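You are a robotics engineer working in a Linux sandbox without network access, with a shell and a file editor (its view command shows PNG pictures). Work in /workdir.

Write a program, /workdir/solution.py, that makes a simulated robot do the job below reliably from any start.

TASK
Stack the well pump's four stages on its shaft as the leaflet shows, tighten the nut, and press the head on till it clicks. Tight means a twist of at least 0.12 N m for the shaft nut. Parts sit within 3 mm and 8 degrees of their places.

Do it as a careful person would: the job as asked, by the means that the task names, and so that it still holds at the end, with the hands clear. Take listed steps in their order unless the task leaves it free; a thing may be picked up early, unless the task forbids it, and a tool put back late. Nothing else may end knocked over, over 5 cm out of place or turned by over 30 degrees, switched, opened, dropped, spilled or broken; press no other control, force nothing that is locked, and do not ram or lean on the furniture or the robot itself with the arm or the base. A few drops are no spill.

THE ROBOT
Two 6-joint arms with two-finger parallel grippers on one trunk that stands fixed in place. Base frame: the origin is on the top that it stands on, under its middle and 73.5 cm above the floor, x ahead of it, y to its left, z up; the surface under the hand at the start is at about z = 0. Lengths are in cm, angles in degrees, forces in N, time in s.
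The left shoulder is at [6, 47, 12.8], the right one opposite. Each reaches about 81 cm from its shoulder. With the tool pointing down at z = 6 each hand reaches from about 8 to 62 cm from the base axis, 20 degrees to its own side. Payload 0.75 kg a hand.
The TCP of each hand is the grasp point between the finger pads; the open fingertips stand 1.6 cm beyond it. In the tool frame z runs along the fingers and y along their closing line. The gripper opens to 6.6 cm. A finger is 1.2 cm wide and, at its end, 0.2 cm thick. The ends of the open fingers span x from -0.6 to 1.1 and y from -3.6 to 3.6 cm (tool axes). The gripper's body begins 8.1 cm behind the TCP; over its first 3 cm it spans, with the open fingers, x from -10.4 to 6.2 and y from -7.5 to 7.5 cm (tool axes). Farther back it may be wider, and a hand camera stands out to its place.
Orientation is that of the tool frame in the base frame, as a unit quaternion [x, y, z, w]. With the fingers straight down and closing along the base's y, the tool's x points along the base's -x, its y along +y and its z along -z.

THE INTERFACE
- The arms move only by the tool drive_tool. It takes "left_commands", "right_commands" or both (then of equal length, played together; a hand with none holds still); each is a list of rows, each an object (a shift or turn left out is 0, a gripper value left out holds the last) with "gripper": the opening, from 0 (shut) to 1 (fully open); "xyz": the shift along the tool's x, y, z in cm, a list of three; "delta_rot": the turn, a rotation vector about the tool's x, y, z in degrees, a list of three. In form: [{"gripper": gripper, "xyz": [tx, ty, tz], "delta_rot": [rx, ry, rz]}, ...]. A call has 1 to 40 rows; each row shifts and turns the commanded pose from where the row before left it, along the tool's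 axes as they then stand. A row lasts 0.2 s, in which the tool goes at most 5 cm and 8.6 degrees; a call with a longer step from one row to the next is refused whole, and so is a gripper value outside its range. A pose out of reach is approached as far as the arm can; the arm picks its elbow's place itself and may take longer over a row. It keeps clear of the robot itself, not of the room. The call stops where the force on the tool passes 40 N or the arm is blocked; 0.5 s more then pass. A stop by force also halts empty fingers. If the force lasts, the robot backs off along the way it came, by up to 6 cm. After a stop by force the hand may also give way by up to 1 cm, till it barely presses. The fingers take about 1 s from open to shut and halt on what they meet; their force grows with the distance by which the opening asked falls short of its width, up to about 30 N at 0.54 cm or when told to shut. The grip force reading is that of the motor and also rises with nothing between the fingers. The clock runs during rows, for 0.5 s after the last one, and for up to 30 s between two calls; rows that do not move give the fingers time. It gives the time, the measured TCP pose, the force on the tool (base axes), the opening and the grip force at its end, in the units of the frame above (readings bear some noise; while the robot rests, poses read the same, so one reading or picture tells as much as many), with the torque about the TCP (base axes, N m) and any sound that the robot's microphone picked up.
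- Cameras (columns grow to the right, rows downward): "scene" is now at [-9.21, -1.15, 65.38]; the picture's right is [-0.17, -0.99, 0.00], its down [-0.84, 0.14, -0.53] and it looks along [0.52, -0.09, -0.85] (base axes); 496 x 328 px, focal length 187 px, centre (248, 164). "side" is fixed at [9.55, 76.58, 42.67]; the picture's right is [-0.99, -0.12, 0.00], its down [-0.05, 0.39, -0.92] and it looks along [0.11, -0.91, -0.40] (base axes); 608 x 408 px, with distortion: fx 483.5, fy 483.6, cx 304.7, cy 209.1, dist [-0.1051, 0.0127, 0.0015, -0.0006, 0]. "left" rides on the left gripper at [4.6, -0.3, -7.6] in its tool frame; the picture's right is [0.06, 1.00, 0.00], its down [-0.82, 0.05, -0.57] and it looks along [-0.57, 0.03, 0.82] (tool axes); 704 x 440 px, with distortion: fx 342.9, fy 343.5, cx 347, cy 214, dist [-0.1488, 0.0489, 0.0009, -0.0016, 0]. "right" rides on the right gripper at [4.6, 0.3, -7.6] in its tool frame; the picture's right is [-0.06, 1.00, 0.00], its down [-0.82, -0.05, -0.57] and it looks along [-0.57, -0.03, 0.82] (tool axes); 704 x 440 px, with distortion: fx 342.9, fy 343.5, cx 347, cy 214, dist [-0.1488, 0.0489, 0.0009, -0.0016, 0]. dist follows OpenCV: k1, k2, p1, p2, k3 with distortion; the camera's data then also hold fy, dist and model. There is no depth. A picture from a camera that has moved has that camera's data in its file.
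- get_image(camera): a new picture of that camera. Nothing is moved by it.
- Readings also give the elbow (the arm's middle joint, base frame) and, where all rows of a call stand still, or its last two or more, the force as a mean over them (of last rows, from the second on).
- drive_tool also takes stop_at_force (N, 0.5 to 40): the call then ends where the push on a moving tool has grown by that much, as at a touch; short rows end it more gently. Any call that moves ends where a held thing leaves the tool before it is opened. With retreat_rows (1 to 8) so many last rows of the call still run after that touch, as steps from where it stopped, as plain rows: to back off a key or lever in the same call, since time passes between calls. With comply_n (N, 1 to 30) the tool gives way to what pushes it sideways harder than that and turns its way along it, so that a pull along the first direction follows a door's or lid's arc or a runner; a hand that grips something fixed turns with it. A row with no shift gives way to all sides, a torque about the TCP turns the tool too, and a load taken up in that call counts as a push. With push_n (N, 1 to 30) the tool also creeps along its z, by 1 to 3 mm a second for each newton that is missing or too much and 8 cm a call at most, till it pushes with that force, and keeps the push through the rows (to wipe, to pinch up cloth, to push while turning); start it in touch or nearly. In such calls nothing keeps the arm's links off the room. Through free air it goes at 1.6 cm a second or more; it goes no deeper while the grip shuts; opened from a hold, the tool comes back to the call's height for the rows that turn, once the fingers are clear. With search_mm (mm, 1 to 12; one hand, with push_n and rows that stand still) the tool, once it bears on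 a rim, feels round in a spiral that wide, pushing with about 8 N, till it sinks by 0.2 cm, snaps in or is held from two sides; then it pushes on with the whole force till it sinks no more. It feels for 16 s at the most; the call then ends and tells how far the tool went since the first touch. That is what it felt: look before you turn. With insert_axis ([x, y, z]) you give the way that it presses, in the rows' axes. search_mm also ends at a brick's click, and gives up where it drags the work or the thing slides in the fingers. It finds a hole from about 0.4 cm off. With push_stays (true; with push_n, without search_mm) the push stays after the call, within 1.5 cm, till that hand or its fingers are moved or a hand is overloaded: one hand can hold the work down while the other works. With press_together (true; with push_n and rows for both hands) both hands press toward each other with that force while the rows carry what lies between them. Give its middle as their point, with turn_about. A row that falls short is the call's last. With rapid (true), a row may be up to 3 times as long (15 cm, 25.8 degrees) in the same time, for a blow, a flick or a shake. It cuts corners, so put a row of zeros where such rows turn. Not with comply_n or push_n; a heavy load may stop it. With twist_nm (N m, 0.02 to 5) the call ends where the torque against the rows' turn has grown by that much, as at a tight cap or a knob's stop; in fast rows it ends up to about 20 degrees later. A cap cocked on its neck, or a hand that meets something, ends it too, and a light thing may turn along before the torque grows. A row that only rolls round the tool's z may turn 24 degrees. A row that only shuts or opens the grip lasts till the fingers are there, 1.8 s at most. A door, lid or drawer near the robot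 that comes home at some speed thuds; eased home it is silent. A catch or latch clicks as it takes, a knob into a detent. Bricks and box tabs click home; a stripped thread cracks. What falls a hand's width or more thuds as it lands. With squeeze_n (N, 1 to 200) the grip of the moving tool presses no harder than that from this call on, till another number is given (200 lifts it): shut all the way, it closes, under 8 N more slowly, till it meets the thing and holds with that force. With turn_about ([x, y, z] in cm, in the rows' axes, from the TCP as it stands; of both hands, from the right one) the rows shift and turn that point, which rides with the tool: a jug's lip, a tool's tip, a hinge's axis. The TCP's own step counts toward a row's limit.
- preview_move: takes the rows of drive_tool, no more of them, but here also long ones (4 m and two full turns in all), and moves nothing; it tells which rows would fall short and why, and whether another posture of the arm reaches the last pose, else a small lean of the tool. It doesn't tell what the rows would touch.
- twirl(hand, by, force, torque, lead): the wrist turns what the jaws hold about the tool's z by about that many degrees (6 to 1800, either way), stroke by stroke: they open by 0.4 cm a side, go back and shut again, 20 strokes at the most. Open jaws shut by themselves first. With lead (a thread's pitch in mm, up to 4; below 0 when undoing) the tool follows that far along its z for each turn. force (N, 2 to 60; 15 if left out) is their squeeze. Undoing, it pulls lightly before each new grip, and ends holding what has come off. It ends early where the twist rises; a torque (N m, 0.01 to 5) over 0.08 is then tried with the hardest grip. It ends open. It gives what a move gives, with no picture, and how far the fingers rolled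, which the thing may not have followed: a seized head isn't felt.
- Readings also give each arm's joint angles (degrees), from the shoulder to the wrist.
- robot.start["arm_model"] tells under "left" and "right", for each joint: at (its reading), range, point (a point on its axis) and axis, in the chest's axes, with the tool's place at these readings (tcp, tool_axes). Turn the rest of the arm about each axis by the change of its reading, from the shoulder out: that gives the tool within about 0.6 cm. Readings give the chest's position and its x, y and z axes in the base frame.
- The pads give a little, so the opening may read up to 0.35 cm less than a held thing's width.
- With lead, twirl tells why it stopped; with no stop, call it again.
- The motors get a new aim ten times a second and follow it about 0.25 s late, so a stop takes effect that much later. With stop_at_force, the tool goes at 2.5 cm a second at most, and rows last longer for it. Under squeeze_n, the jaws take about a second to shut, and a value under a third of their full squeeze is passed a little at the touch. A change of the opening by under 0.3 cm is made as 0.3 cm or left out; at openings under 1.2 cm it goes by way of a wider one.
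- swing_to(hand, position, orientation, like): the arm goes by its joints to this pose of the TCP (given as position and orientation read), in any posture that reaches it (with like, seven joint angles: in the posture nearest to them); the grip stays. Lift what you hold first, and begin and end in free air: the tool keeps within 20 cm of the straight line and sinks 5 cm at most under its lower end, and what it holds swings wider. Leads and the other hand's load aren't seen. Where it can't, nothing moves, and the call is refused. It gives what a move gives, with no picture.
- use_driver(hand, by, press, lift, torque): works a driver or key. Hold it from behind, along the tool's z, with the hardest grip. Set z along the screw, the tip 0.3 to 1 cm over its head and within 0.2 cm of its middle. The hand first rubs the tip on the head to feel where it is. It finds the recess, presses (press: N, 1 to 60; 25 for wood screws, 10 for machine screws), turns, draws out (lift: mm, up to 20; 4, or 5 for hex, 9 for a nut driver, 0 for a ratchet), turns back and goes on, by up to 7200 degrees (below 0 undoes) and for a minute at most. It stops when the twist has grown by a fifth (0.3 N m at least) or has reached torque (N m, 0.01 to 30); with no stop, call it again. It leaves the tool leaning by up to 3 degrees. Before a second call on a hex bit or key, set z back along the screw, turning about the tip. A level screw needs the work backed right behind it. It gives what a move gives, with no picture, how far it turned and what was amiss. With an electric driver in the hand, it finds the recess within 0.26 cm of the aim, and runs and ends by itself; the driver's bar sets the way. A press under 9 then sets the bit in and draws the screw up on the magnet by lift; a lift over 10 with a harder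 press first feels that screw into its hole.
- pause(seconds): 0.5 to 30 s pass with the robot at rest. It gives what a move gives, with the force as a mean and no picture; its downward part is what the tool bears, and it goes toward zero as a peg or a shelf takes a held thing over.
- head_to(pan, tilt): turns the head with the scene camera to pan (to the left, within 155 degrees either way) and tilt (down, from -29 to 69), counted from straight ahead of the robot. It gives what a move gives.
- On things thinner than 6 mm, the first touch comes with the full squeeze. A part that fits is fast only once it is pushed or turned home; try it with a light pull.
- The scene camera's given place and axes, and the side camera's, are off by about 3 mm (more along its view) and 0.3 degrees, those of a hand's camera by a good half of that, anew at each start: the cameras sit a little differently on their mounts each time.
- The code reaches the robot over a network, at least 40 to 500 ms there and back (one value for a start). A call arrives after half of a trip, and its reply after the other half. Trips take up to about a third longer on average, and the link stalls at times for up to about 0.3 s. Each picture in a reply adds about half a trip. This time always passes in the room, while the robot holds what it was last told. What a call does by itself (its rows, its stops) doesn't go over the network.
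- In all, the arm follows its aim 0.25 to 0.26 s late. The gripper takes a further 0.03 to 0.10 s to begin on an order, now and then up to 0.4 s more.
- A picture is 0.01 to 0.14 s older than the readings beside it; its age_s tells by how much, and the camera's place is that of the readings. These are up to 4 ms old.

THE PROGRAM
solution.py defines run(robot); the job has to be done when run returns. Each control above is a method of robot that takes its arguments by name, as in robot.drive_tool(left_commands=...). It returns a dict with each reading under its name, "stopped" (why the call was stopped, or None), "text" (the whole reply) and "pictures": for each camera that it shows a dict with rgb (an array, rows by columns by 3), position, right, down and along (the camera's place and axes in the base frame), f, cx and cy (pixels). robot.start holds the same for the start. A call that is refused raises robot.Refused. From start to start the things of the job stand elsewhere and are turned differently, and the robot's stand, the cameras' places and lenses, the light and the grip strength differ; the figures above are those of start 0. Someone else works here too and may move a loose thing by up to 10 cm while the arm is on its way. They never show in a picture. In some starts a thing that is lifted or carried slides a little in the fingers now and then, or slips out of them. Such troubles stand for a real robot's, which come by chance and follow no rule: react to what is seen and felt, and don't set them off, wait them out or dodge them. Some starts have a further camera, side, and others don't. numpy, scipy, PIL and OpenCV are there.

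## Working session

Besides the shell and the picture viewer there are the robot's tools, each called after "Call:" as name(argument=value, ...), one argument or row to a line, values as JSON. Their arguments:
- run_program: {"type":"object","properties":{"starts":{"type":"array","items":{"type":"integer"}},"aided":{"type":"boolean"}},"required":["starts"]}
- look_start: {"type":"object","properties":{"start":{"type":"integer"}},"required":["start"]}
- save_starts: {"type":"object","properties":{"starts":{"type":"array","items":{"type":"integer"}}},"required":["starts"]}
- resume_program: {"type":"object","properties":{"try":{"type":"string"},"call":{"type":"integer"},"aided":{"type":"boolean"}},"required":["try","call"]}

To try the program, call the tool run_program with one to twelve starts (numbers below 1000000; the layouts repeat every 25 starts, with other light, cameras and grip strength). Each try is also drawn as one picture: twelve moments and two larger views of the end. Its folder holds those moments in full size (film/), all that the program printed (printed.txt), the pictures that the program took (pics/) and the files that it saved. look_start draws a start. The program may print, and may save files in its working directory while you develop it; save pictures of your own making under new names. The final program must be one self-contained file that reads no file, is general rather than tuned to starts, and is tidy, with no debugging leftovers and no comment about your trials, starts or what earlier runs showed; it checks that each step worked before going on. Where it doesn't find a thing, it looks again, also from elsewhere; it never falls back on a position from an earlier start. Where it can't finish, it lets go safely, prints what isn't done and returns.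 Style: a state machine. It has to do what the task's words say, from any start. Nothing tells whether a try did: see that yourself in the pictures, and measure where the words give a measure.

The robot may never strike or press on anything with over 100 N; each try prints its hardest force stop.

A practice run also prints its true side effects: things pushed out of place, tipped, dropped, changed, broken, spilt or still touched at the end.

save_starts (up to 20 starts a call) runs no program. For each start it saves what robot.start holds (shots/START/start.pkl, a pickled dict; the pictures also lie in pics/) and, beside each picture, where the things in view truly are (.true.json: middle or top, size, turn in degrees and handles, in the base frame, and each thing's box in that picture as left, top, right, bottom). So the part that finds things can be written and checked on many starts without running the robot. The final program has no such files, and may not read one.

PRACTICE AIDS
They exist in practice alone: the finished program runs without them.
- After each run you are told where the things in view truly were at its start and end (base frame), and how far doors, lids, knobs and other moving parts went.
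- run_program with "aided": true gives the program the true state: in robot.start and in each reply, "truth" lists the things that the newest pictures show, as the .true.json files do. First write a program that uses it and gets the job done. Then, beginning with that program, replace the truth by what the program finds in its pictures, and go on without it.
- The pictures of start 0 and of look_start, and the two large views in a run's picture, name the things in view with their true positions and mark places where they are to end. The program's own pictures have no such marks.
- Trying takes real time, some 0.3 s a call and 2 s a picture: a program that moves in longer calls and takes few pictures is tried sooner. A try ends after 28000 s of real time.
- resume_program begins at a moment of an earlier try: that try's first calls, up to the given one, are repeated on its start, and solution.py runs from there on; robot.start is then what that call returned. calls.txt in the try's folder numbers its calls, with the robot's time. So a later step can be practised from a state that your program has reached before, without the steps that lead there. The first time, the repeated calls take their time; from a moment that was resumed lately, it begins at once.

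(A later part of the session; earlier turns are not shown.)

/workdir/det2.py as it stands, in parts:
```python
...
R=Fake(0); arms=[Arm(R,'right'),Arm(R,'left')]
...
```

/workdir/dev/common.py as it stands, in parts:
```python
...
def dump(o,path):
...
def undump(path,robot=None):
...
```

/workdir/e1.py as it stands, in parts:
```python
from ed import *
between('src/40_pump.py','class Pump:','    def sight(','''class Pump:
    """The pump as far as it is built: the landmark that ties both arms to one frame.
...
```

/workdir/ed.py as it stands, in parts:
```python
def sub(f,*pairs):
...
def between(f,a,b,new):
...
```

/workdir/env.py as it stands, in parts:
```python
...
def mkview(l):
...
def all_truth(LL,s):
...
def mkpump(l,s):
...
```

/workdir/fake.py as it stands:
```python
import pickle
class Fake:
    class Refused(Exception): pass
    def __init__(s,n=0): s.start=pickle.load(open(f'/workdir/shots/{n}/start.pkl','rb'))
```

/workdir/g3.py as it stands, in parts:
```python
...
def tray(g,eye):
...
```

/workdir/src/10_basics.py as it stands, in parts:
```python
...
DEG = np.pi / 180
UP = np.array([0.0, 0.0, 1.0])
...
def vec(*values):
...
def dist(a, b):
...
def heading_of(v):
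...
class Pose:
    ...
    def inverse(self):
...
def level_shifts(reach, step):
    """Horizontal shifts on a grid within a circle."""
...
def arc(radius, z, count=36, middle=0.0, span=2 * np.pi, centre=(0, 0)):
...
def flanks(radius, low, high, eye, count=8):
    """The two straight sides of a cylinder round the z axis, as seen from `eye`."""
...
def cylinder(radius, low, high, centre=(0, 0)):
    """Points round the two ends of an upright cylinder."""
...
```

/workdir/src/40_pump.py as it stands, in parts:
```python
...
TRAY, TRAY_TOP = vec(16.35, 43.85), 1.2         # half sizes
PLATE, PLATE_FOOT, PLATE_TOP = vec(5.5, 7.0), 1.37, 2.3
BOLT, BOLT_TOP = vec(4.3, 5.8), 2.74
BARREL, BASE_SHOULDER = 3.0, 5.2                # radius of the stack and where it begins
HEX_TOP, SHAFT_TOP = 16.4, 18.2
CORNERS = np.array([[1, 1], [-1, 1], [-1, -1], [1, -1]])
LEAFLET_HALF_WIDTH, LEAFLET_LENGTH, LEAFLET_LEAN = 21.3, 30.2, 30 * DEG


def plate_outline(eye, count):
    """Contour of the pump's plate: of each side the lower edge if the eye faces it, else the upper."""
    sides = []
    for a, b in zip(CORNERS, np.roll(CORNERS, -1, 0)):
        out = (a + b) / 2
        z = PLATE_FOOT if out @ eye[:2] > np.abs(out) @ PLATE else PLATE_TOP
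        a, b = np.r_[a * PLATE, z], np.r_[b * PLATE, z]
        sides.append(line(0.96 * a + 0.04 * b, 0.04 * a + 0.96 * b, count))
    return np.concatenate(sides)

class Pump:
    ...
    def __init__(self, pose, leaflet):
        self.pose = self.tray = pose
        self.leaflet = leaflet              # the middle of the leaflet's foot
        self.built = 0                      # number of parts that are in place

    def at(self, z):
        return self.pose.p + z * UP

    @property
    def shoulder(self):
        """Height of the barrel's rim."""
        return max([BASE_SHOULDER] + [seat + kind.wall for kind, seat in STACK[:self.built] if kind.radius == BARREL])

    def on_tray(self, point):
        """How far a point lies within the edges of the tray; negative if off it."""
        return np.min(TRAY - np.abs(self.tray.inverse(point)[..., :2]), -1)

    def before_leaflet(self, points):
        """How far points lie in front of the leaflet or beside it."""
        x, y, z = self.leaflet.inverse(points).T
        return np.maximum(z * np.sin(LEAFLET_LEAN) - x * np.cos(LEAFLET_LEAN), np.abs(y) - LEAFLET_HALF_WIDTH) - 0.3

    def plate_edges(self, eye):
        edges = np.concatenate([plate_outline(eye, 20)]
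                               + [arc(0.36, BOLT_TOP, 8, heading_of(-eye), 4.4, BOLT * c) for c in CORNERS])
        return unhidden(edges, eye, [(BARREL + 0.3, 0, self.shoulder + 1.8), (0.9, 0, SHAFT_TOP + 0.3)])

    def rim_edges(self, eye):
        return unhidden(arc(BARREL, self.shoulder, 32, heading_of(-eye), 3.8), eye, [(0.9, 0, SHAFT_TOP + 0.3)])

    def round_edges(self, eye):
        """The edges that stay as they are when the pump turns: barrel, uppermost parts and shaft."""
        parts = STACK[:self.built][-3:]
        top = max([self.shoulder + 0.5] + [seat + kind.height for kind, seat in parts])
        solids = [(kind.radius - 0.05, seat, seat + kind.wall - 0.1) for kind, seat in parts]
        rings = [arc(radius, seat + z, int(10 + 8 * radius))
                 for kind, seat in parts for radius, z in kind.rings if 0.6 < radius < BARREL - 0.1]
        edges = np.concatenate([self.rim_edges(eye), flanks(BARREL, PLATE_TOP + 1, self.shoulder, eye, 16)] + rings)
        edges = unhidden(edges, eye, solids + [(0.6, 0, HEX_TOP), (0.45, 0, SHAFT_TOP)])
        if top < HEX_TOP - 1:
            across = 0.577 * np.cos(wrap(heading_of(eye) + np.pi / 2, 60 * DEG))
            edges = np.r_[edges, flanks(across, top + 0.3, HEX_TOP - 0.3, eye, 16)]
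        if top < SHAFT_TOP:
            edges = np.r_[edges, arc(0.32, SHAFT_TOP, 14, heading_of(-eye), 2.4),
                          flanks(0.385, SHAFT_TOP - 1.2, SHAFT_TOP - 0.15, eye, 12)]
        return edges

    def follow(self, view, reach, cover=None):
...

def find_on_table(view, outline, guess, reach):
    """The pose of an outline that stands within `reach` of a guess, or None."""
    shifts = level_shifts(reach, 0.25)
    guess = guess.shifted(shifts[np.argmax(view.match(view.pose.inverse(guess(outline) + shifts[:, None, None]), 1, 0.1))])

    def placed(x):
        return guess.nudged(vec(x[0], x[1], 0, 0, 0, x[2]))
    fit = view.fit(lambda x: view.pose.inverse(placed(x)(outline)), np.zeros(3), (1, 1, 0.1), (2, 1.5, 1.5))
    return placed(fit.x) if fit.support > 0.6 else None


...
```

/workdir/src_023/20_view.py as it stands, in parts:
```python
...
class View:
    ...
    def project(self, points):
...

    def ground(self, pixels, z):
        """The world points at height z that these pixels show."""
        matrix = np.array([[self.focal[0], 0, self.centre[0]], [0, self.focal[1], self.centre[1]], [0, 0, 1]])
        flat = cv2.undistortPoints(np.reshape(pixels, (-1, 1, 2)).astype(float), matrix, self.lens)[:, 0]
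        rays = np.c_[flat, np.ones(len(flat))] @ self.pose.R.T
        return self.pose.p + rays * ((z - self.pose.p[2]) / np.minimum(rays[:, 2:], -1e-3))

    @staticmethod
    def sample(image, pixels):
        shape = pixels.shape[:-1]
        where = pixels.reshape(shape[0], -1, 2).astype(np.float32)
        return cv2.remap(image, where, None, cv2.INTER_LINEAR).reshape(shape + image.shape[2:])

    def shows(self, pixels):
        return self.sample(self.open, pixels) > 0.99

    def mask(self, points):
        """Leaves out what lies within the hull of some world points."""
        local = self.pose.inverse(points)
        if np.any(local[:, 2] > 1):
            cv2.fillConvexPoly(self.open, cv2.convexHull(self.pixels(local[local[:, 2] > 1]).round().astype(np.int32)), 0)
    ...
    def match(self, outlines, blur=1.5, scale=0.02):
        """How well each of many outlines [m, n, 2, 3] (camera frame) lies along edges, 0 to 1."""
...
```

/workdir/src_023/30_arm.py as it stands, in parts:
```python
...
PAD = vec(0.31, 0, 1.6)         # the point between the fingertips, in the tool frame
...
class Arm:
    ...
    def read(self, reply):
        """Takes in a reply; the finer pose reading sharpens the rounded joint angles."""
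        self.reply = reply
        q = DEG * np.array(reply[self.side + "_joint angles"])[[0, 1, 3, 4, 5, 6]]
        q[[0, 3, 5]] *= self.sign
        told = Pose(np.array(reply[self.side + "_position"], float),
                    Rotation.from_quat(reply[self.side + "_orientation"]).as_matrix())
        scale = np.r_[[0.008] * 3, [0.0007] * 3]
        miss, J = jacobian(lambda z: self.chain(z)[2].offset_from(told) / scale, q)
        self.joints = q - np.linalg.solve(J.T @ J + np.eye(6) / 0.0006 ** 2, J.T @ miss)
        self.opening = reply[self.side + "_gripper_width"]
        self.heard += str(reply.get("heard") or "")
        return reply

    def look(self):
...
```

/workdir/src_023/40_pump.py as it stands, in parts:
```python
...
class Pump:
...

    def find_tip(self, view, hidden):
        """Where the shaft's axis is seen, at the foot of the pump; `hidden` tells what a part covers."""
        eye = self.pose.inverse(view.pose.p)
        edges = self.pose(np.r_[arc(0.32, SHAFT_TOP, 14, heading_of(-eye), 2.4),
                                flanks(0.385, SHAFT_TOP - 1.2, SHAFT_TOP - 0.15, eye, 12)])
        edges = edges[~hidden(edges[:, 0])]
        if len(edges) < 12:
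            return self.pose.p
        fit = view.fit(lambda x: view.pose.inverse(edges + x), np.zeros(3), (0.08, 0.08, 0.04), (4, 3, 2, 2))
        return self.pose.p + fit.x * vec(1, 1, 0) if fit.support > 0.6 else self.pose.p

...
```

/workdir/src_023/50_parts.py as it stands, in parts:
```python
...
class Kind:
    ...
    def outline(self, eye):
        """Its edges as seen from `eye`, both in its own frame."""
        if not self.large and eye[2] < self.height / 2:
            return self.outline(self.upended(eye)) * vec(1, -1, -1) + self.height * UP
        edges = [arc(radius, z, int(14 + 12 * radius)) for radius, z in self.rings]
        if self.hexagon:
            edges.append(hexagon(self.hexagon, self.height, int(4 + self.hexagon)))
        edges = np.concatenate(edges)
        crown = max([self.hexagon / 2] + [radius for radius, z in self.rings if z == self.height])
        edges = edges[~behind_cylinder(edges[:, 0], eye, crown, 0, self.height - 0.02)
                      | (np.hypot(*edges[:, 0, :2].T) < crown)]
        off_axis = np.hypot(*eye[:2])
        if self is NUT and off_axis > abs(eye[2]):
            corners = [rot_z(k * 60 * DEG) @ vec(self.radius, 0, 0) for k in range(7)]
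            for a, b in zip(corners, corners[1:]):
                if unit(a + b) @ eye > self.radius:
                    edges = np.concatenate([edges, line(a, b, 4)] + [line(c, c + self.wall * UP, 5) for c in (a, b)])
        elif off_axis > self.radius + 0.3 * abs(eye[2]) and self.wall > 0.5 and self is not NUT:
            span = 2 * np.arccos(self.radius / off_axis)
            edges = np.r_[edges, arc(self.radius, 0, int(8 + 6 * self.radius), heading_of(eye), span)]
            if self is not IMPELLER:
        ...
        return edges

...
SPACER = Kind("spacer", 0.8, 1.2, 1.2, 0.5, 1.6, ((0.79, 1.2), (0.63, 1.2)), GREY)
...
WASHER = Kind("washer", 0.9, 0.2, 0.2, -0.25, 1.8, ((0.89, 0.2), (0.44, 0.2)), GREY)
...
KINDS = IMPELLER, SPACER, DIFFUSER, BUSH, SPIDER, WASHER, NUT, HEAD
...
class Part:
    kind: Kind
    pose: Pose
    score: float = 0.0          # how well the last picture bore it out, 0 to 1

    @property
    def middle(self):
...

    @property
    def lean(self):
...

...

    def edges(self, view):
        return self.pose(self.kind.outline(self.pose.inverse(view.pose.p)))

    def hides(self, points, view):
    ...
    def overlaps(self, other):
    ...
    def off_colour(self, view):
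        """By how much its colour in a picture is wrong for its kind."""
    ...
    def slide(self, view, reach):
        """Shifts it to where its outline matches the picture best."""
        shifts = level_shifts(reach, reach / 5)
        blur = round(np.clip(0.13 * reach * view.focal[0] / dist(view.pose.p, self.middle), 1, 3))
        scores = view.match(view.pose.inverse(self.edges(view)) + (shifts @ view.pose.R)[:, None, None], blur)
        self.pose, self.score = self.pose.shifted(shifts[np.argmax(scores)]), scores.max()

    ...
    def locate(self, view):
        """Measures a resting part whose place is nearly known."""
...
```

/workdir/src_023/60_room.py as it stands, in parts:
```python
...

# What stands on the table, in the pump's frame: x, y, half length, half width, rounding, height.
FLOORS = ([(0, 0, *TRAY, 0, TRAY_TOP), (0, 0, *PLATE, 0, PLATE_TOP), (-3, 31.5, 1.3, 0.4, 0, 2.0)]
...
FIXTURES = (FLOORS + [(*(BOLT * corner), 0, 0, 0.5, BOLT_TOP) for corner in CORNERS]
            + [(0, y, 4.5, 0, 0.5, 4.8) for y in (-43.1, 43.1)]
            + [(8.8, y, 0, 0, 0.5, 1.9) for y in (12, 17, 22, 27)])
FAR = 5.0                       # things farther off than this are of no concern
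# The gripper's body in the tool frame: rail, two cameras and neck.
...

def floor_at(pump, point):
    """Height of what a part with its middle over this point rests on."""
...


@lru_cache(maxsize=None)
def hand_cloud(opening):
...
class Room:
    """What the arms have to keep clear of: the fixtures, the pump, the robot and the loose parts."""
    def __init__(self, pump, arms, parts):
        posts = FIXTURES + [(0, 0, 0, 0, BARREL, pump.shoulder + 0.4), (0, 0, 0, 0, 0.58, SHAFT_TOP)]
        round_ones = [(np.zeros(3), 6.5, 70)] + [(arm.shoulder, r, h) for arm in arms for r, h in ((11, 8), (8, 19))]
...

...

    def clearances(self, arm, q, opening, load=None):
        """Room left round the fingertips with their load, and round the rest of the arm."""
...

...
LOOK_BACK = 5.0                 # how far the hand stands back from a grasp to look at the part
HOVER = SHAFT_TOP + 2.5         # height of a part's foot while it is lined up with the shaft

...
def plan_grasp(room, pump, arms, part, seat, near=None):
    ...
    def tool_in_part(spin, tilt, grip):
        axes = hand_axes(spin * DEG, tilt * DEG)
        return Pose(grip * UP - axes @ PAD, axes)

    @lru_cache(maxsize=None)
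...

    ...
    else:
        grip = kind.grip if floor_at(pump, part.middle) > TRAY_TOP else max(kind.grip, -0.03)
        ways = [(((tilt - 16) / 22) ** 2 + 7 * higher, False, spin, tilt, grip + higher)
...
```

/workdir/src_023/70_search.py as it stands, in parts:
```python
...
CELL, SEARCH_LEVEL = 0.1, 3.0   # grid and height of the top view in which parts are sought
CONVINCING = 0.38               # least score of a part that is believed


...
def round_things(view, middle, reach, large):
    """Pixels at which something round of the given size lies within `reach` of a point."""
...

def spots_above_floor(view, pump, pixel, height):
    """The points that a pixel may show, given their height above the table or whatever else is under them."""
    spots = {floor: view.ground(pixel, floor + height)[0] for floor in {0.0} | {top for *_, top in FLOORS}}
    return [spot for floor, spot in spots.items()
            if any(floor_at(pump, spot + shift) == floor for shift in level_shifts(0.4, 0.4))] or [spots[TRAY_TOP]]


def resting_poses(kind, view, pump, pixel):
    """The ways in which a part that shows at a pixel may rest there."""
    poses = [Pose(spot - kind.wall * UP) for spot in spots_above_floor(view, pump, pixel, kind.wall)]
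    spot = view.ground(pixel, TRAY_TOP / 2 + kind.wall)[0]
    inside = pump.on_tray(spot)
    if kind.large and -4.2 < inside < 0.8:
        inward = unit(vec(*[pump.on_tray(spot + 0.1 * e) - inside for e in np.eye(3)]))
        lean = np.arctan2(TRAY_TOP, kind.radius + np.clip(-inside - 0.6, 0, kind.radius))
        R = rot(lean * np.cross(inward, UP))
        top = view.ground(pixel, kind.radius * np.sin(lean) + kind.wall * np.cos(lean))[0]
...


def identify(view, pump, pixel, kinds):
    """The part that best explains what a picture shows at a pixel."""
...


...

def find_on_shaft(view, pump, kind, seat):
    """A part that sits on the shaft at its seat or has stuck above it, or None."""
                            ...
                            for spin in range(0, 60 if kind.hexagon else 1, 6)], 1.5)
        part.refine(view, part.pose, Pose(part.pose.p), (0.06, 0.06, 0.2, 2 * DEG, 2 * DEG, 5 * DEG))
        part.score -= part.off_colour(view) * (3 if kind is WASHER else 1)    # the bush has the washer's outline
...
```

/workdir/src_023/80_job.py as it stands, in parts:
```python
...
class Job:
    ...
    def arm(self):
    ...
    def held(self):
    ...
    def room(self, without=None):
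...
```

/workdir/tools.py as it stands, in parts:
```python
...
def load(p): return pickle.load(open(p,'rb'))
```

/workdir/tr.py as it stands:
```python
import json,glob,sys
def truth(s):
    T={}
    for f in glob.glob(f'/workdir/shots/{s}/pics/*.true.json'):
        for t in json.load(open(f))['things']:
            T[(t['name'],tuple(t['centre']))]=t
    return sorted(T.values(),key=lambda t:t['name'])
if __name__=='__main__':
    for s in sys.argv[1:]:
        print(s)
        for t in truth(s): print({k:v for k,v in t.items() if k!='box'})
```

```bash
cd /workdir && python3 - <<'E'
s=open('src_023/40_pump.py').read(); i=s.index('    def find_tip'); print(s[i:s.index('def find_on_table')][:1700])
E
cat ev.py | head -40; python3 - <<'E'
import re,glob,collections
# final foot height in lower against landing
seats=[s+2.4*k for k in range(4) for s in (5.7,6.9,5.2)]+[15.25,14.75,16.8,17.7,17.25]
out=collections.defaultdict(list)
for f in sorted(glob.glob('/workdir/runs/023_*/printed.txt')):
    L=open(f).read().split('\n'); cur=None; last=None
    for l in L:
        m=re.match(r'\[\d+\] t=\S+ real=\S+ (\w+) (\d+)',l)
        if m:
            if m[1] in('release','press') and cur=='lower' and last is not None: d=int(m[2]); out[d%3 if d<12 else d].append(round(last-seats[d],2))
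            cur=m[1]; last=None
        m=re.match(r'\s+g \[\s*(\S+)\s+(\S+)\s+(\S+?)\s*\]',l)
        if m: last=float(m[3])
for k,v in out.items(): print(k,sorted(v))
E
```

```text
    def find_tip(self, view, hidden):
        """Where the shaft's axis is seen, at the foot of the pump; `hidden` tells what a part covers."""
        eye = self.pose.inverse(view.pose.p)
        edges = self.pose(np.r_[arc(0.32, SHAFT_TOP, 14, heading_of(-eye), 2.4),
                                flanks(0.385, SHAFT_TOP - 1.2, SHAFT_TOP - 0.15, eye, 12)])
        edges = edges[~hidden(edges[:, 0])]
        if len(edges) < 12:
            return self.pose.p
        fit = view.fit(lambda x: view.pose.inverse(edges + x), np.zeros(3), (0.08, 0.08, 0.04), (4, 3, 2, 2))
        return self.pose.p + fit.x * vec(1, 1, 0) if fit.support > 0.6 else self.pose.p

    def sight(self, arm, view, doubt):
        """Measures the camera's pose against the pump, looking `doubt` radians round the expected one."""
        camera, x = view.pose, np.zeros(6)
        edges = self.outline(camera)
        if view.shows(view.project(edges[:, 0])).sum() < 50:
            return False
        if doubt > 0.5 * DEG:
            steps, rolls = np.arange(-doubt, doubt, 0.5 * DEG), np.linspace(-doubt, doubt, 5) * 0.7
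            turns = np.stack(np.meshgrid(steps, steps, rolls), -1).reshape(-1, 3)
            local = camera.inverse(edges[::2])
            scores = view.match(np.einsum("pkj,nji->npki", local, Rotation.from_rotvec(turns).as_matrix()), 2.5, 0.04)
            x[3:] = camera.R @ turns[np.argmax(scores)]
        spread = np.r_[[doubt * 12] * 3, [doubt] * 3]
        fit = view.fit(lambda z: camera.nudged(z).inverse(edges), x, spread,
                       (7, 5, 4, 3, 2, 2, 1.5) if doubt > 0.5 * DEG else (3, 2, 2, 1.5))
        if fit.support < 0.6 or fit.seen < 50:
            return Fals
from env import *
import multiprocessing as mp
D=pickle.load(open('ds.pkl','rb')); KN={k.name:k for k in KINDS}
def classes(v,pump,pixel):
    out={}
    for kind in (SPACER,BUSH,WASHER,NUT):
        options=[Part(kind,pose) for pose in resting_poses(kind,v,pump,pixel)]
        for p in options: p.slide(v,0.6)
        for lying in (False,True):
            g=sorted((p for p in options if p.lying==lying),key=lambda p:-p.score)[:2]
            if g and g[0].off_colour(v)>0.3: continue
            for p in g: p.locate(v)
            if g: b=max(g,key=lambda p:p.score); out[kind.name[:3]+'L'*int(lying)]=(b.score,b.middle,b.pose.axis)
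    return out
def work(run):
    L=undump(run+'/log.pkl'); R=[]; g=0
    for x in D:
        if x['run']!=run or x['pixel'] is None: continue
        if x['truth'] is None:
            g+=1
            if g%3 or abs(x['at'][1])>56 or not -28<x['at'][0]<24: continue
        l=L[x['i']]; v=mkview(l); pump=mkpump(l,x['s']); pump.shoulder=x['shoulder']; mask_fixtures(v,pump)
        R.append(dict(x,c=classes(v,pump,x['pixel']),inside=pump.on_tray(x['truth'][1]) if x['truth'] else 0))
    return R
def summary(R,off={}):
    G=collections.defaultdict(list)
    for x in R:
        c={k:(v[0]+off.get(k,0),*v[1:]) for k,v in x['c'].items()}
        if not c: continue
        b=max(c,key=lambda k:c[k][0])
        if x['truth'] is None: G['ghost','near' if x['d']<25 else 'far'].append((c[b][0],0,b,0)); continue
        P=Part(KN[x['truth'][0]],Pose(*x['truth'][1:])); t=P.kind.name[:3]+'L'*int(P.lying)
        G[t+('g' if x['inside']<0 and t=='spa' else ''),'near' if x['d']<25 else 'far'].append((c.get(t,[0])[0],max([v[0] for k,v in c.items() if k!=t]+[0]),b if b!=t else '',dist(c[t][1],P.middle) if t in c else 9))
    for k in sorted(G):
        a=G[k]; s=np.array([r[0] for r in a]); m=s-np.array([r[1] for r in a])
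        print('%-6s %-4s n%3d'%(*k,len(a)),'score',np.percentile(s,[0,10,50,90,100]).round(2),'' if k[0]=='ghost' else 'margin %s off>.5: %d'%(np.percentile(m,[0,10,50]).round(2),sum(r[3]>0.5 for r in a)),dict(collections.Counter(r[2] for r in a if r[2] and (k[0]!='ghost' or r[0]>0.38))))
if __name__=='__main__':
    with mp.Pool(2) as P: R=sum(P.map(work,sorted({x['run'] for x in D}),1),[])
    pickle.dump(R,open('ev.pkl','wb')); summary(R)
0 [-0.14, -0.1, -0.1, -0.1, -0.09, -0.09, -0.07, -0.06, -0.06, -0.05, -0.05, -0.05, -0.05, -0.03, -0.03, -0.02, 0.0, 0.0, 0.01, 0.04, 0.08, 0.08, 0.12, 0.13, 0.13, 0.13, 0.13, 0.14, 0.15, 0.17, 0.18]
1 [-0.29, -0.24, -0.24, -0.19, -0.18, -0.16, -0.14, -0.13, -0.11, -0.11, -0.1, -0.09, -0.09, -0.08, -0.07, -0.05, -0.04, -0.04, -0.04, -0.03, -0.02, -0.02, -0.02, 0.0, 0.01, 0.08, 0.08, 0.12, 0.13]
2 [-0.16, -0.13, -0.13, -0.12, -0.12, -0.11, -0.1, -0.09, -0.09, -0.09, -0.09, -0.08, -0.08, -0.08, -0.07, -0.07, -0.07, -0.07, -0.06, -0.05, -0.05, -0.04, -0.03, -0.03, -0.03, -0.02, -0.01, 0.02, 0.07]
12 [-0.23, -0.17, -0.14, -0.11, -0.1, 0.05]
13 [-0.03, -0.01, 0.0, 0.01, 0.09, 0.14]
15 [-0.02, -0.02, 0.02, 0.05, 0.1]
16 [0.03, 0.04, 0.09, 0.12, 0.15, 0.23, 0.24, 0.27]
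```

```bash
cd /workdir && cat > e2.py <<'E'
from ed import *
# ---- arm
sub('src/30_arm.py',
'''        self.opening = reply[self.side + "_gripper_width"]
        self.heard += str(reply.get("heard") or "")
''','''        self.opening = reply[self.side + "_gripper_width"]
        self.twist = -np.dot(reply[self.side + "_moment"], told.axis)      # against a right-hand roll, N m
        self.heard += str(reply.get("heard") or "")
''')
# ---- pump
sub('src/40_pump.py',
'''    def round_edges(self, eye):''','''    @staticmethod
    def tip_edges(eye):
        return np.r_[arc(0.32, SHAFT_TOP, 14, heading_of(-eye), 2.4),
                     flanks(0.385, SHAFT_TOP - 1.2, SHAFT_TOP - 0.15, eye, 12)]

    def round_edges(self, eye):''',
'''        if top < SHAFT_TOP:
            edges = np.r_[edges, arc(0.32, SHAFT_TOP, 14, heading_of(-eye), 2.4),
                          flanks(0.385, SHAFT_TOP - 1.2, SHAFT_TOP - 0.15, eye, 12)]
        return edges
''','''        return np.r_[edges, self.tip_edges(eye)] if top < SHAFT_TOP else edges

    def find_tip(self, view, held):
        """Where the shaft's axis meets the table, by what a held part leaves in sight of the tip."""
        edges = self.pose(self.tip_edges(self.pose.inverse(view.pose.p)))
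        edges = edges[~held.hides(edges[:, 0], view)]
        if len(edges) < 12:
            return self.pose.p
        fit = view.fit(lambda x: view.pose.inverse(edges + x), np.zeros(3), (0.08, 0.08, 0.04), (4, 3, 2, 2))
        return self.pose.p + fit.x * vec(1, 1, 0) if fit.support > 0.6 else self.pose.p
''',
'''        x, y, z = self.leaflet.inverse(points).T
        return np.maximum(z * np.sin(LEAFLET_LEAN) - x * np.cos(LEAFLET_LEAN), np.abs(y) - LEAFLET_HALF_WIDTH) - 0.3
''','''        x, y, z = self.leaflet.inverse(points).T
        return np.maximum(z * np.sin(LEAFLET_LEAN) - x * np.cos(LEAFLET_LEAN), np.abs(y) - LEAFLET_HALF_WIDTH) - 0.3

    @property
    def floors(self):
        """The blocks that parts may rest on."""
        return np.array(TRAY_FLOORS + [(*self.tray.inverse(self.pose.p)[:2], *PLATE, 0, PLATE_TOP)])

    @property
    def uprights(self):
        """The other blocks: pegs, handles, bolts, barrel and shaft."""
        own = [(np.r_[BOLT * corner, 0], 0.5, BOLT_TOP) for corner in CORNERS]
        own += [(np.zeros(3), BARREL, self.shoulder + 0.4), (np.zeros(3), 0.58, SHAFT_TOP)]
        return np.array(TRAY_UPRIGHTS + [self.post(self.pose(p), radius, height) for p, radius, height in own])

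    def post(self, point, radius, height):
        return *self.tray.inverse(point)[:2], 0, 0, radius, height

    def floor_at(self, point, reach):
        """Height of the highest floor within reach of a point."""
        floors = self.floors
        return floors[beside(self.tray.inverse([point]), floors)[0] < reach, 5].max(initial=0.0)
''',
'''LEAFLET_HALF_WIDTH, LEAFLET_LENGTH, LEAFLET_LEAN = 21.3, 30.2, 30 * DEG
''','''LEAFLET_HALF_WIDTH, LEAFLET_LENGTH, LEAFLET_LEAN = 21.3, 30.2, 30 * DEG
# Blocks in the tray's frame: x, y, half length, half width, rounding, height.
TRAY_FLOORS = ([(0, 0, *TRAY, 0, TRAY_TOP), (-3, 31.5, 1.3, 0.4, 0, 2.0)]
               + [(x, y, 0, 0, 1.2, 1.8) for x in (-10, -0.8) for y in (14, 23.2)])
TRAY_UPRIGHTS = [(0, y, 4.5, 0, 0.5, 4.8) for y in (-43.1, 43.1)] + [(8.8, y, 0, 0, 0.5, 1.9) for y in (12, 17, 22, 27)]


def beside(points, blocks):
    """Level distance of each point from each block; negative within it."""
    beyond = np.abs(points[:, None, :2] - blocks[:, :2]) - blocks[:, 2:4]
    return np.hypot(*np.maximum(beyond, 0).T).T + np.minimum(beyond.max(2), 0) - blocks[:, 4]
''')
# ---- parts
sub('src/50_parts.py',
'''        edges = [arc(radius, z, int(14 + 12 * radius)) for radius, z in self.rings]
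''','''        rings = self.rings
        if self is SPACER:          # from afar the two edges of its thin wall are seen farther apart
            rings = [(0.71 + side * max(0.08, 0.0035 * np.linalg.norm(eye)), self.height) for side in (1, -1)]
        edges = [arc(radius, z, int(14 + 12 * radius)) for radius, z in rings]
''',
'''for radius, z in self.rings if z == self.height])''','''for radius, z in rings if z == self.height])''',
'''    score: float = 0.0          # how well the last picture bore it out, 0 to 1
''','''    score: float = 0.0          # how well the last picture bore it out, 0 to 1
    examined: bool = False      # it has been seen from close by
''',
'''    def edges(self, view):''','''    @property
    def sure(self):
        return self.examined or (not self.lying and self.score > (0.55 if self.kind.large else 0.6))

    def edges(self, view):''',
'''        shifts = level_shifts(reach, reach / 5)
        blur = round(np.clip(0.13 * reach * view.focal[0] / dist(view.pose.p, self.middle), 1, 3))
''','''        shifts = level_shifts(reach, 0.16)
        blur = round(np.clip((0.13 if self.kind.large else 0.1) * view.focal[0] / dist(view.pose.p, self.middle), 1, 3))
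''')
# ---- room
between('src/60_room.py','# What stands on the table','FAR = 5.0','')
between('src/60_room.py','def floor_at','@lru_cache','')
between('src/60_room.py','        posts = FIXTURES','    def clearances','''        posts = [(np.zeros(3), 6.5, 70)] + [(arm.shoulder, r, h) for arm in arms for r, h in ((11, 8), (8, 19))]
        for part in parts:
            cloud = part.pose(part.kind.cloud())
            posts.append((part.middle, np.hypot(*(cloud - part.middle)[:, :2].T).max(), cloud[:, 2].max()))
        self.pump, self.blocks = pump, np.r_[pump.floors, pump.uprights, [pump.post(*post) for post in posts]]

    def gaps(self, points):
        """Distance of each point from the nearest thing; negative inside it."""
        p, blocks = self.pump.tray.inverse(points), self.blocks
        blocks = blocks[np.all(np.abs(blocks[:, :2] - p[:, :2].mean(0))
                               < blocks[:, 2:4] + blocks[:, 4:5] + np.ptp(p[:, :2], axis=0) + FAR, 1)
                        & (blocks[:, 5] > p[:, 2].min() - FAR)]
        side, above = beside(p, blocks), p[:, 2:] - blocks[:, 5]
        gaps = np.hypot(np.maximum(side, 0), np.maximum(above, 0)) + np.minimum(np.maximum(side, above), 0)
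        return np.min([gaps.min(1, initial=FAR), self.pump.before_leaflet(points), p[:, 2]], 0)

''')
sub('src/60_room.py',
'''        return Pose(grip * UP - axes @ PAD, axes)
''','''        return Pose(grip * UP - axes @ PAD + BITE * axes[:, 2] * vec(1, 1, 0), axes)
''',
'''HOVER = SHAFT_TOP + 2.5 ''','''BITE = 0.35                     # how far slanting fingers reach past a part's axis
HOVER = SHAFT_TOP + 2.5 ''',
'floor_at(pump, part.middle) > TRAY_TOP','pump.floor_at(part.middle, 0.6) > TRAY_TOP')
# ---- search
between('src/70_search.py','def spots_above_floor','def resting_poses','''def spots_above_floor(view, pump, pixel, height):
    """The points that a pixel may show, given their height above the table or whatever else is under them."""
    spots = {floor: view.ground(pixel, floor + height)[0] for floor in {0.0, *pump.floors[:, 5]}}
    return [spot for floor, spot in spots.items()
            if floor in {pump.floor_at(spot + shift, 0.1) for shift in level_shifts(1.0, 0.5)}]


def may_rest(pump, part):
    """Whether a part stands clear of the leaflet and, if it is small, on what is under it."""
    kind, middle = part.kind, part.middle
    bottom = middle[2] - (kind.width if part.lying else kind.height) / 2
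    return pump.before_leaflet(middle) > 0.4 and (
        kind.large or pump.floor_at(middle, kind.radius - 0.4) - 0.35 < bottom < pump.floor_at(middle, 0.6) + 0.35)


''')
between('src/70_search.py','def identify','def find_on_shaft','''def plausibility(part):
    """Its score, less an allowance for the washer, whose plain outline fits the top of any small part."""
    return part.score - 0.17 * (part.kind is WASHER)


def identify(view, pump, pixel, kinds):
    """The part that best explains what a picture shows at a pixel, or None."""
    guesses = []
    for kind in kinds:
        options = [Part(kind, pose) for pose in resting_poses(kind, view, pump, pixel)]
        for part in options:
            part.slide(view, 1.0 if kind.large else 1.3)
        options = sorted((part for part in options if may_rest(pump, part)), key=lambda part: -part.score)
        for lying in (False, True):
            guesses += [part for part in options if part.lying == lying][:2]
    for part in guesses:
        part.score -= part.off_colour(view)
    guesses = sorted(guesses, key=plausibility)[-6:]
    for part in guesses:
        part.locate(view)
    return max((part for part in guesses if may_rest(pump, part)), key=plausibility, default=None)


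def distinct(parts):
    """Of parts that overlap, keeps the examined before the rest, the large before the small, then the most plausible."""
    kept = []
    for part in sorted(parts, key=lambda part: (part.examined, part.kind.large, plausibility(part)), reverse=True):
        if not any(part.overlaps(other) for other in kept):
            kept.append(part)
    return kept


def mask_fixtures(view, pump):
    """Leaves out the fixed things that could pass for parts."""
    for x, y, length, _, rounding, height in pump.uprights:
        view.mask(pump.tray(np.concatenate([cylinder(rounding + 0.25, TRAY_TOP, height + 0.1, (x + end, y))
                                            for end in (-length, length)])))
    for frame, size, z in ((pump.tray, TRAY, TRAY_TOP), (pump.pose, PLATE, PLATE_TOP)):
        for corner in CORNERS:
            view.mask(frame(cylinder(0.8, z - 1, z, corner * size)))
    for side in (-1, 1):
        view.mask(pump.leaflet(cylinder(0.9, 0, 1, (0.6, side * (LEAFLET_HALF_WIDTH - 0.5)))))


def find_parts(view, pump, room, middle, reach, suspect=None):
    """What may be loose parts within `reach` of a point; `room` holds only what is fixed."""
    mask_fixtures(view, pump)
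    parts = []
    for large in (True, False):
        for part in parts:
            view.mask(part.pose(part.kind.cloud(0.3)))
        pixels = list(round_things(view, middle, reach, large))
        if suspect and suspect.kind.large == large:
            suspect.slide(view, 1.0)
            suspect.locate(view)
            parts.append(suspect)
            pixels.append(view.project(suspect.middle + 0.3 * suspect.kind.height * UP))
        for pixel in pixels:
            spot = view.ground(pixel, SEARCH_LEVEL)[0]
            if pump.on_tray(spot) > -12 and room.gaps(np.linspace(spot, view.pose.p, 40)).min() > -0.3:
                parts.append(identify(view, pump, pixel, [kind for kind in KINDS if kind.large == large]))
        parts = [part for part in parts if part and part.score > WORTH_A_LOOK and may_rest(pump, part)
                 and room.gaps(part.middle[None])[0] > -0.1]
    return distinct(parts)


''')
sub('src/70_search.py','''CONVINCING = 0.38               # least score of a part that is believed
''','''WORTH_A_LOOK = 0.33             # least score of something that may be a part
CONVINCING = 0.39               # least score of a part that is seen from close by
''','(0.06, 0.06, 0.2, 2 * DEG','(0.08, 0.08, 0.2, 2 * DEG')
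E
python3 e2.py && sed -i 's/^        if done: pump.shoulder=.*$/        pump.built=l["done"]/' ds.py && cat > ev3.py <<'E'
# whole-picture evaluation of find_parts on logged survey / inspect pictures
from env import *
import multiprocessing as mp
def work(d):
    s=int(d.split('start')[1]); L=undump(d+'/log.pkl'); R=[]; n=0
    ALL=all_truth(L[:45],s); ALL=[p for p in ALL if p.middle[2]<5]
    for i,l in enumerate(L):
        if l['state'] not in('survey','inspect'): continue
        if l['state']=='survey' and l['done']>0: continue
        n+=1
        if n>34: break
        v=mkview(l); pump=mkpump(l,s); pump.built=l['done']; room=Room(pump,arms,[]); t0=time.time()
        T=[p for p in all_truth([l],s) if p.middle[2]<5]
        near=l['state']=='inspect'
        mid=l['part'].middle if near else v.ground(vec(352,130),2)[0]; reach=8 if near else 24
        vis=[p for p in T if dist(p.middle[:2],mid[:2])<(3 if near else 21) and dist(v.pose.p,p.middle)<38 and v.shows(v.project(p.middle+arc(p.kind.radius+.3,0,12)[:,0])).mean()>0.85 and room.gaps(np.linspace(p.middle+UP*p.kind.height*.6,v.pose.p,40)).min()>0]
        F=find_parts(v,pump,room,mid,reach,Part(l['part'].kind,l['part'].pose) if near else None)
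        for f in F:
            m=[p for p in T+ALL if dist(p.middle[:2],f.middle[:2])<1.8]
            R.append(dict(s=s,i=i,near=near and dist(f.middle[:2],mid[:2])<3,name=f.kind.name[:3]+'L'*int(f.lying),score=f.score,truth=m and m[0].kind.name[:3]+'L'*int(m[0].lying),err=m and dist(m[0].middle,f.middle),at=pump.tray.inverse(f.middle).round(1),t=time.time()-t0,sure=f.sure))
        for p in vis:
            if not any(dist(p.middle[:2],f.middle[:2])<1.8 for f in F): R.append(dict(s=s,i=i,near=near,name='MISS',score=0,truth=p.kind.name[:3]+'L'*int(p.lying),err=0,at=pump.tray.inverse(p.middle).round(1),t=0,sure=0))
    return R
def summary(R):
    G=collections.defaultdict(list)
    for r in R: G[r['near'],r['truth'] or '-',r['name']].append(r)
    for k in sorted(G):
        a=G[k]; print('near' if k[0] else 'far ',k[1],'->',k[2],'n',len(a),'sure',sum(r['sure'] for r in a),np.percentile([r['score'] for r in a],[0,10,50,100]).round(2),
          'err %.2f %.2f'%tuple(np.percentile([r['err'] for r in a],[50,100])) if k[1]==k[2] else [(r['s'],r['i'],*r['at'][:2].round().astype(int).tolist()) for r in sorted(a,key=lambda r:-r['score'])[:4]])
    print('cpu',np.percentile([r['t'] for r in R],[50,100]))
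if __name__=='__main__':
    with mp.Pool(2) as P: R=sum(P.map(work,sys.argv[1:],1),[])
    pickle.dump(R,open('ev3.pkl','wb')); summary(R)
E
time OMP_NUM_THREADS=1 python3 ev3.py runs/023_start* runs/019_start*
```

```text
far  - -> dif n 5 sure 0 [0.34 0.35 0.37 0.42] [(6, 17, -19, -8), (2, 21, -20, -22), (6, 34, -20, -12), (7, 38, 0, -16)]
far  - -> hea n 42 sure 39 [0.35 0.57 0.65 0.74] [(1, 32, 8, -22), (10, 32, 18, -28), (10, 29, 18, -28), (1, 39, 7, -22)]
far  - -> nutL n 1 sure 0 [0.41 0.41 0.41 0.41] [(1, 38, 6, -21)]
far  - -> spa n 4 sure 0 [0.34 0.35 0.39 0.45] [(10, 32, 10, -12), (10, 12, 10, -13), (6, 35, -10, 21), (14, 28, 0, 11)]
far  - -> spaL n 7 sure 0 [0.36 0.37 0.4  0.54] [(14, 17, -17, 7), (10, 32, 10, -14), (14, 20, 17, -14), (6, 31, 10, -7)]
far  - -> was n 1 sure 0 [0.56 0.56 0.56 0.56] [(10, 12, 9, -16)]
far  bus -> bus n 29 sure 29 [0.67 0.71 0.78 0.9 ] err 0.11 0.24
far  bus -> spa n 1 sure 1 [0.68 0.68 0.68 0.68] [(7, 21, -19, 34)]
far  busL -> busL n 5 sure 0 [0.37 0.44 0.6  0.64] err 0.24 0.28
far  busL -> spaL n 1 sure 0 [0.58 0.58 0.58 0.58] [(14, 22, -17, 29)]
far  dif -> MISS n 1 sure 0 [0. 0. 0. 0.] [(6, 34, -20, -10)]
far  dif -> dif n 146 sure 114 [0.34 0.49 0.63 0.79] err 0.14 1.75
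far  dif -> spa n 3 sure 0 [0.46 0.47 0.49 0.5 ] [(10, 28, -20, -6), (14, 17, -19, 1), (10, 30, -20, -6)]
far  dif -> spaL n 1 sure 0 [0.39 0.39 0.39 0.39] [(10, 30, -19, -5)]
far  dif -> spi n 1 sure 0 [0.36 0.36 0.36 0.36] [(4, 16, -15, 7)]
far  imp -> imp n 316 sure 313 [0.34 0.79 0.84 0.91] err 0.09 1.04
far  imp -> spa n 1 sure 0 [0.47 0.47 0.47 0.47] [(2, 28, -1, 14)]
far  imp -> was n 1 sure 0 [0.48 0.48 0.48 0.48] [(4, 34, -2, 13)]
far  nut -> bus n 1 sure 0 [0.54 0.54 0.54 0.54] [(10, 30, -13, -18)]
far  nut -> nut n 36 sure 33 [0.55 0.6  0.71 0.92] err 0.08 0.42
far  nut -> nutL n 2 sure 0 [0.43 0.45 0.51 0.59] [(0, 21, -10, -15), (6, 28, -15, -2)]
far  nut -> spa n 2 sure 0 [0.44 0.44 0.44 0.45] [(0, 29, -10, -14), (4, 30, -8, -14)]
far  nutL -> nut n 1 sure 0 [0.4 0.4 0.4 0.4] [(7, 22, -18, -17)]
far  nutL -> nutL n 5 sure 0 [0.56 0.58 0.67 0.73] err 0.09 0.12
far  nutL -> spaL n 1 sure 0 [0.58 0.58 0.58 0.58] [(7, 31, -17, -16)]
far  spa -> spa n 250 sure 67 [0.34 0.48 0.55 0.92] err 0.08 1.79
far  spa -> spaL n 4 sure 0 [0.37 0.39 0.44 0.48] [(0, 20, 10, 20), (0, 15, 10, 20), (1, 28, 18, 9), (1, 14, 18, 8)]
far  spa -> was n 1 sure 1 [0.6 0.6 0.6 0.6] [(1, 12, 18, 8)]
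far  spaL -> spa n 4 sure 0 [0.33 0.34 0.37 0.4 ] [(2, 13, 19, 7), (2, 28, 18, 6), (14, 25, 18, 18), (2, 13, 19, 7)]
far  spaL -> spaL n 18 sure 0 [0.34 0.36 0.4  0.48] err 0.17 0.69
far  spi -> dif n 1 sure 0 [0.42 0.42 0.42 0.42] [(10, 19, 8, -13)]
far  spi -> spa n 3 sure 0 [0.42 0.42 0.45 0.5 ] [(7, 35, 14, -6), (10, 32, 8, -12), (6, 31, 11, -8)]
far  spi -> spaL n 1 sure 0 [0.35 0.35 0.35 0.35] [(14, 43, 15, -16)]
far  spi -> spi n 53 sure 49 [0.48 0.55 0.63 0.79] err 0.07 0.21
far  was -> busL n 1 sure 0 [0.43 0.43 0.43 0.43] [(1, 26, -4, 32)]
far  was -> spa n 2 sure 0 [0.35 0.36 0.4  0.45] [(14, 23, -4, 32), (0, 25, -4, 32)]
far  was -> spaL n 2 sure 0 [0.35 0.36 0.41 0.46] [(2, 26, -3, 32), (1, 22, -4, 32)]
far  was -> was n 62 sure 62 [0.61 0.7  0.86 0.93] err 0.08 0.30
near dif -> dif n 23 sure 23 [0.56 0.6  0.66 0.71] err 0.18 0.31
near imp -> imp n 26 sure 26 [0.78 0.8  0.85 0.89] err 0.13 0.26
near spa -> spa n 24 sure 7 [0.38 0.51 0.57 0.79] err 0.12 0.24
near spaL -> spaL n 2 sure 0 [0.4  0.41 0.46 0.53] err 0.22 0.27
cpu [1.08054185 2.39169455]
real	2m37.231s
user	5m3.047s
sys	0m4.109s
```

```bash
cd /workdir && cat > t2.py <<'E'
from env import *
R=pickle.load(open('ev3.pkl','rb'))
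for r in sorted([r for r in R if r['near'] and r['name'][:3]=='spa'],key=lambda r:r['score'])[:6]: print(r)
for r in R:
    if r['truth'] and r['name']==r['truth'] and r['err']>0.6: print(r['s'],r['i'],r['name'],round(r['score'],2),round(r['err'],2),r['at'])
E
python3 t2.py; cat dbg.py | head -30
```

```text
{'s': 0, 'i': 46, 'near': True, 'name': 'spa', 'score': np.float64(0.3816752135052401), 'truth': 'spa', 'err': 0.056445231926499466, 'at': array([9.5, 2.5, 1.8]), 't': 0.4287910461425781, 'sure': np.False_}
{'s': 14, 'i': 61, 'near': True, 'name': 'spaL', 'score': np.float64(0.395568790435791), 'truth': 'spaL', 'err': 0.2746596744410882, 'at': array([18.3, 17.6,  0.8]), 't': 0.7369723320007324, 'sure': False}
{'s': 14, 'i': 43, 'near': True, 'name': 'spa', 'score': np.float64(0.475761826879838), 'truth': 'spa', 'err': 0.05431117946762962, 'at': array([13. , -7.3,  1.8]), 't': 1.6182544231414795, 'sure': np.False_}
{'s': 2, 'i': 49, 'near': True, 'name': 'spa', 'score': np.float64(0.5069836868959314), 'truth': 'spa', 'err': 0.09703823297372403, 'at': array([8.8, 2.2, 1.9]), 't': 1.0398895740509033, 'sure': np.False_}
{'s': 6, 'i': 56, 'near': True, 'name': 'spa', 'score': np.float64(0.5084754158468807), 'truth': 'spa', 'err': 0.09793940499431128, 'at': array([12.9,  7.3,  1.7]), 't': 0.49962449073791504, 'sure': np.False_}
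{'s': 2, 'i': 40, 'near': True, 'name': 'spa', 'score': np.float64(0.5125212669372559), 'truth': 'spa', 'err': 0.15861888828953355, 'at': array([14.2,  3.5,  1.7]), 't': 1.4656541347503662, 'sure': np.False_}
0 27 imp 0.83 0.69 [-0.9 14.4  1.9]
0 31 dif 0.48 1.33 [-14.2  -6.6   2.6]
1 20 spa 0.37 1.79 [16.5 27.8  1.8]
1 30 spa 0.53 1.68 [16.5  7.9  1.8]
1 35 dif 0.44 1.75 [-14.4  -9.7   2.6]
1 44 imp 0.77 0.8 [-9.6 13.6  1.8]
10 16 dif 0.37 1.13 [-18.2   5.3   1.4]
10 23 imp 0.84 0.76 [-9.9 13.4  1.9]
10 23 imp 0.83 0.79 [-0.6 13.4  1.9]
10 28 imp 0.83 0.69 [-10.   14.4   1.9]
10 31 imp 0.81 0.68 [-9.7 14.3  1.8]
10 31 dif 0.5 0.64 [-19.1  -6.9   1.4]
10 33 dif 0.64 0.68 [-18.1   4.7   1.5]
10 33 dif 0.56 0.61 [-19.   -6.7   1.4]
14 27 imp 0.77 0.7 [-10.   14.5   1.9]
2 25 imp 0.83 0.78 [-0.3 22.9  1.9]
2 27 spaL 0.4 0.69 [18.4  6.   0.8]
2 31 imp 0.75 1.04 [-0.4 14.8  1.9]
2 31 imp 0.75 0.95 [-9.9 14.8  1.9]
2 33 dif 0.52 0.73 [-19.1 -20.5   1.9]
2 34 dif 0.34 0.69 [  2.3 -32.5   2.6]
4 22 dif 0.6 1.29 [-15.6   5.2   1.4]
4 26 imp 0.88 0.67 [-0.6 22.8  1.9]
4 27 imp 0.84 0.74 [-0.4 22.9  1.9]
6 24 imp 0.84 0.71 [-0.4 23.   1.9]
6 35 imp 0.37 0.76 [-0.6 14.4  1.8]
7 17 spa 0.59 1.63 [17.2 13.5  0.6]
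7 26 imp 0.82 0.79 [-0.4 22.7  1.9]
7 28 imp 0.83 0.74 [-1.  14.5  1.9]
7 37 dif 0.34 0.7 [ -6.4 -39.1   2.6]
7 39 imp 0.34 0.67 [-0.6 23.4  1.8]
10 16 imp 0.84 0.65 [-0.5 22.9  1.9]
10 16 imp 0.84 0.78 [-0.5 13.5  1.9]
10 16 imp 0.83 0.71 [-9.9 13.5  1.9]
10 17 dif 0.35 0.92 [-18.8  -5.8   2.1]
10 23 dif 0.54 0.61 [-19.1  -6.7   1.4]
10 23 dif 0.36 1.04 [ -1.8 -13.8   2.6]
14 17 dif 0.34 1.75 [-18.3   4.7   2.1]
14 23 dif 0.36 1.6 [-18.4   1.6   1.4]
2 16 imp 0.85 0.82 [-0.3 22.9  1.8]
2 22 dif 0.4 1.28 [-19.9 -21.7   1.4]
7 15 imp 0.83 0.68 [-0.5 22.9  1.9]
7 16 imp 0.85 0.74 [-0.3 23.   1.9]
7 16 imp 0.83 0.78 [-0.4 13.6  1.9]
7 23 imp 0.82 0.84 [-9.8 14.6  1.9]
import cv2,numpy as np
def overlay(view,pts,scale=3,box=None,color=(255,0,0),im=None,pad=25):
    uv=view.project(pts) if pts.shape[-1]==3 else pts
    uv=uv.reshape(-1,2)
    H,W=view.rgb.shape[:2]
    if box is None:
        lo=np.clip(uv.min(0)-pad,0,[W-10,H-10]).astype(int); hi=np.clip(uv.max(0)+pad,10,[W,H]).astype(int); box=(*lo,*hi)
    if im is None: im=cv2.resize(view.rgb[box[1]:box[3],box[0]:box[2]],None,fx=scale,fy=scale,interpolation=cv2.INTER_CUBIC)
    for p in (uv-box[:2]+.5)*scale-.5:
        if np.all(np.abs(p)<1e4): cv2.circle(im,(int(p[0]*16),int(p[1]*16)),16,color,-1,cv2.LINE_AA,4)
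    return im
def crop(view,p,half,scale):
    c=view.project(np.array([p]))[0].round().astype(int)
    big=cv2.copyMakeBorder(view.rgb,400,400,400,400,0)
    c=np.clip(c,-400+half,[view.rgb.shape[1]+400-half,view.rgb.shape[0]+400-half])
    box=(c[0]-half,c[1]-half,c[0]+half,c[1]+half)
    return cv2.resize(big[box[1]+400:box[3]+400,box[0]+400:box[2]+400],None,fx=scale,fy=scale,interpolation=cv2.INTER_CUBIC),box
```

```bash
cd /workdir && python3 q3.py 023 | cut -c1-330 | head -40
```

```text
0 0 imp r tilt 32 ax [-0.02 0.09 0. ] 19.4 17.9 16.8 15.9 14.9 13.0 11.1 9.2 7.2 5.9 5.9 W5.9 5.9
0 2 dif l tilt 36 ax [0.1 0.07 0. ] 18.9 17.8 16.8 15.9 15.2 13.6 12.0 10.6 9.3 7.9 6.5 5.4 5.4 W5.2 5.2
10 15 nut r tilt 22 ax [0. 0. 0.] 19.1 18.2 18.2 W18.2 18.2 W18.2 18.2 W18.2 18.2 W18.2
14 10 spa l tilt 61 ax [ 0.04 -0.05 0. ] 19.2 18.0 17.4 17.2 16.8 16.6 W16.4 16.0 15.8 W15.7 15.4 W15.4 14.9 14.6 14.5 W14.3
14 10 spa l tilt 61 ax [-0. 0. 0.] 19.6 18.2 18.2 W17.7 17.2 17.1 W16.7 16.2 16.0 W15.8 15.7 W15.1
14 10 spa l tilt 61 ax [-0.02 -0.01 0. ] 19.1 18.1 17.8 17.6 W17.3 17.0 16.5 16.4 W16.2 15.9 15.8 W15.8 15.7 W15.7
14 10 spa l tilt -55 ax [0. 0. 0.] 19.1 18.2 18.2 W17.3 16.6 16.5 W15.6 14.6 14.2
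14 12 bus l tilt 60 ax [0.01 0.05 0. ] 18.7 17.9 17.6 17.5 W17.1 16.6 16.5 W16.2 15.9 15.9 W15.5 15.3
14 13 spi r tilt 15 ax [0. 0. 0.] 19.5 17.8 16.8 15.9 15.8 W15.8 15.8 W15.8 15.8 W15.8 15.8 W15.8
14 13 spi r tilt 18 ax [0. 0. 0.] 19.1 17.8 16.9 16.1 15.9 W15.9 15.9 W15.3 14.7
14 14 was r tilt 27 ax [0. 0. 0.] 19.1 18.2 19.3 17.6
14 15 nut r tilt -0 ax [0. 0. 0.] 19.3 18.2 18.1 W18.1 18.1 W18.1 18.1 W18.1 18.1 W18.1
14 15 nut r tilt -0 ax [0. 0. 0.] 18.8 18.1 18.1 W18.1 18.1 W18.1 18.1 W18.1 18.1 W18.1
14 15 nut r tilt -1 ax [0. 0. 0.] 19.4 18.1 18.1 W18.1 18.1 W18.1 18.1 W18.1 18.1 W18.1
14 15 nut r tilt 14 ax [0. 0. 0.] 19.4 18.2 18.2 W18.2 18.2 W18.2 18.2 W18.2 18.2 W18.2
14 15 nut r tilt 14 ax [0. 0. 0.] 19.3 18.2 18.1 W18.1 18.1 W18.2 18.2 W18.2 18.2 W18.2
14 15 nut r tilt 14 ax [0. 0. 0.] 19.4 18.2 18.1 W18.1 18.1 W18.1 18.1 W18.1 18.1 W18.2
14 15 nut r tilt 13 ax [0. 0. 0.] 19.2 18.2 18.2 W18.2 18.2 W18.2 18.2 W18.2 18.2 W18.2
14 15 nut r tilt 13 ax [0. 0. 0.] 19.4 18.1 18.1 W18.1 18.1 W18.1 18.2 W18.1 18.1 W18.2
14 15 nut r tilt 13 ax [0. 0. 0.] 19.3 18.2 18.1 W18.1 18.1 W18.1 18.1 W18.1 18.1 W18.1
14 15 nut r tilt 14 ax [0. 0. 0.] 19.3 18.2 18.2 W18.2 18.2 W18.2 18.2 W18.2 18.2 W18.2
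2 0 imp r tilt 32 ax [ 0.04 -0.07 0. ] 19.5 17.8 16.7 15.8 15.0 13.0 11.1 9.3 7.5 5.9 5.9 W5.9 5.9
2 2 dif l tilt 37 ax [-0.05 0.04 0. ] 19.1 18.0 17.4 16.6 15.8 15.3 13.7 12.2 10.7 9.2 7.7 6.1 5.6 5.6 W5.2 5.2
2 8 dif r tilt 18 ax [0. 0. 0.] 19.1 17.8 17.0 16.3 15.6 15.0 13.3 11.7 10.7 10.7 W10.2 9.8
6 8 dif r tilt 30 ax [0. 0. 0.] 18.9 17.7 16.6 15.7 14.9 13.1 11.4 10.3 10.3 W9.9 9.9
7 7 spa l tilt 36 ax [-0.03 -0.01 0. ] 19.0 17.9 17.1 16.4 15.6 15.4 W15.0 13.4 12.1 11.7
7 10 spa l tilt 38 ax [-0.04 0.04 0. ] 19.0 17.8 16.9 16.3 15.9 15.7 W15.4 14.1
7 14 was l tilt 34 ax [-0.04 0.05 0. ] 19.1 18.3 19.1 18.3 19.0 18.3 19.2 17.5
7 15 nut r tilt 54 ax [0. 0.09 0. ] 19.3 18.2 18.2 W17.7 17.7
```

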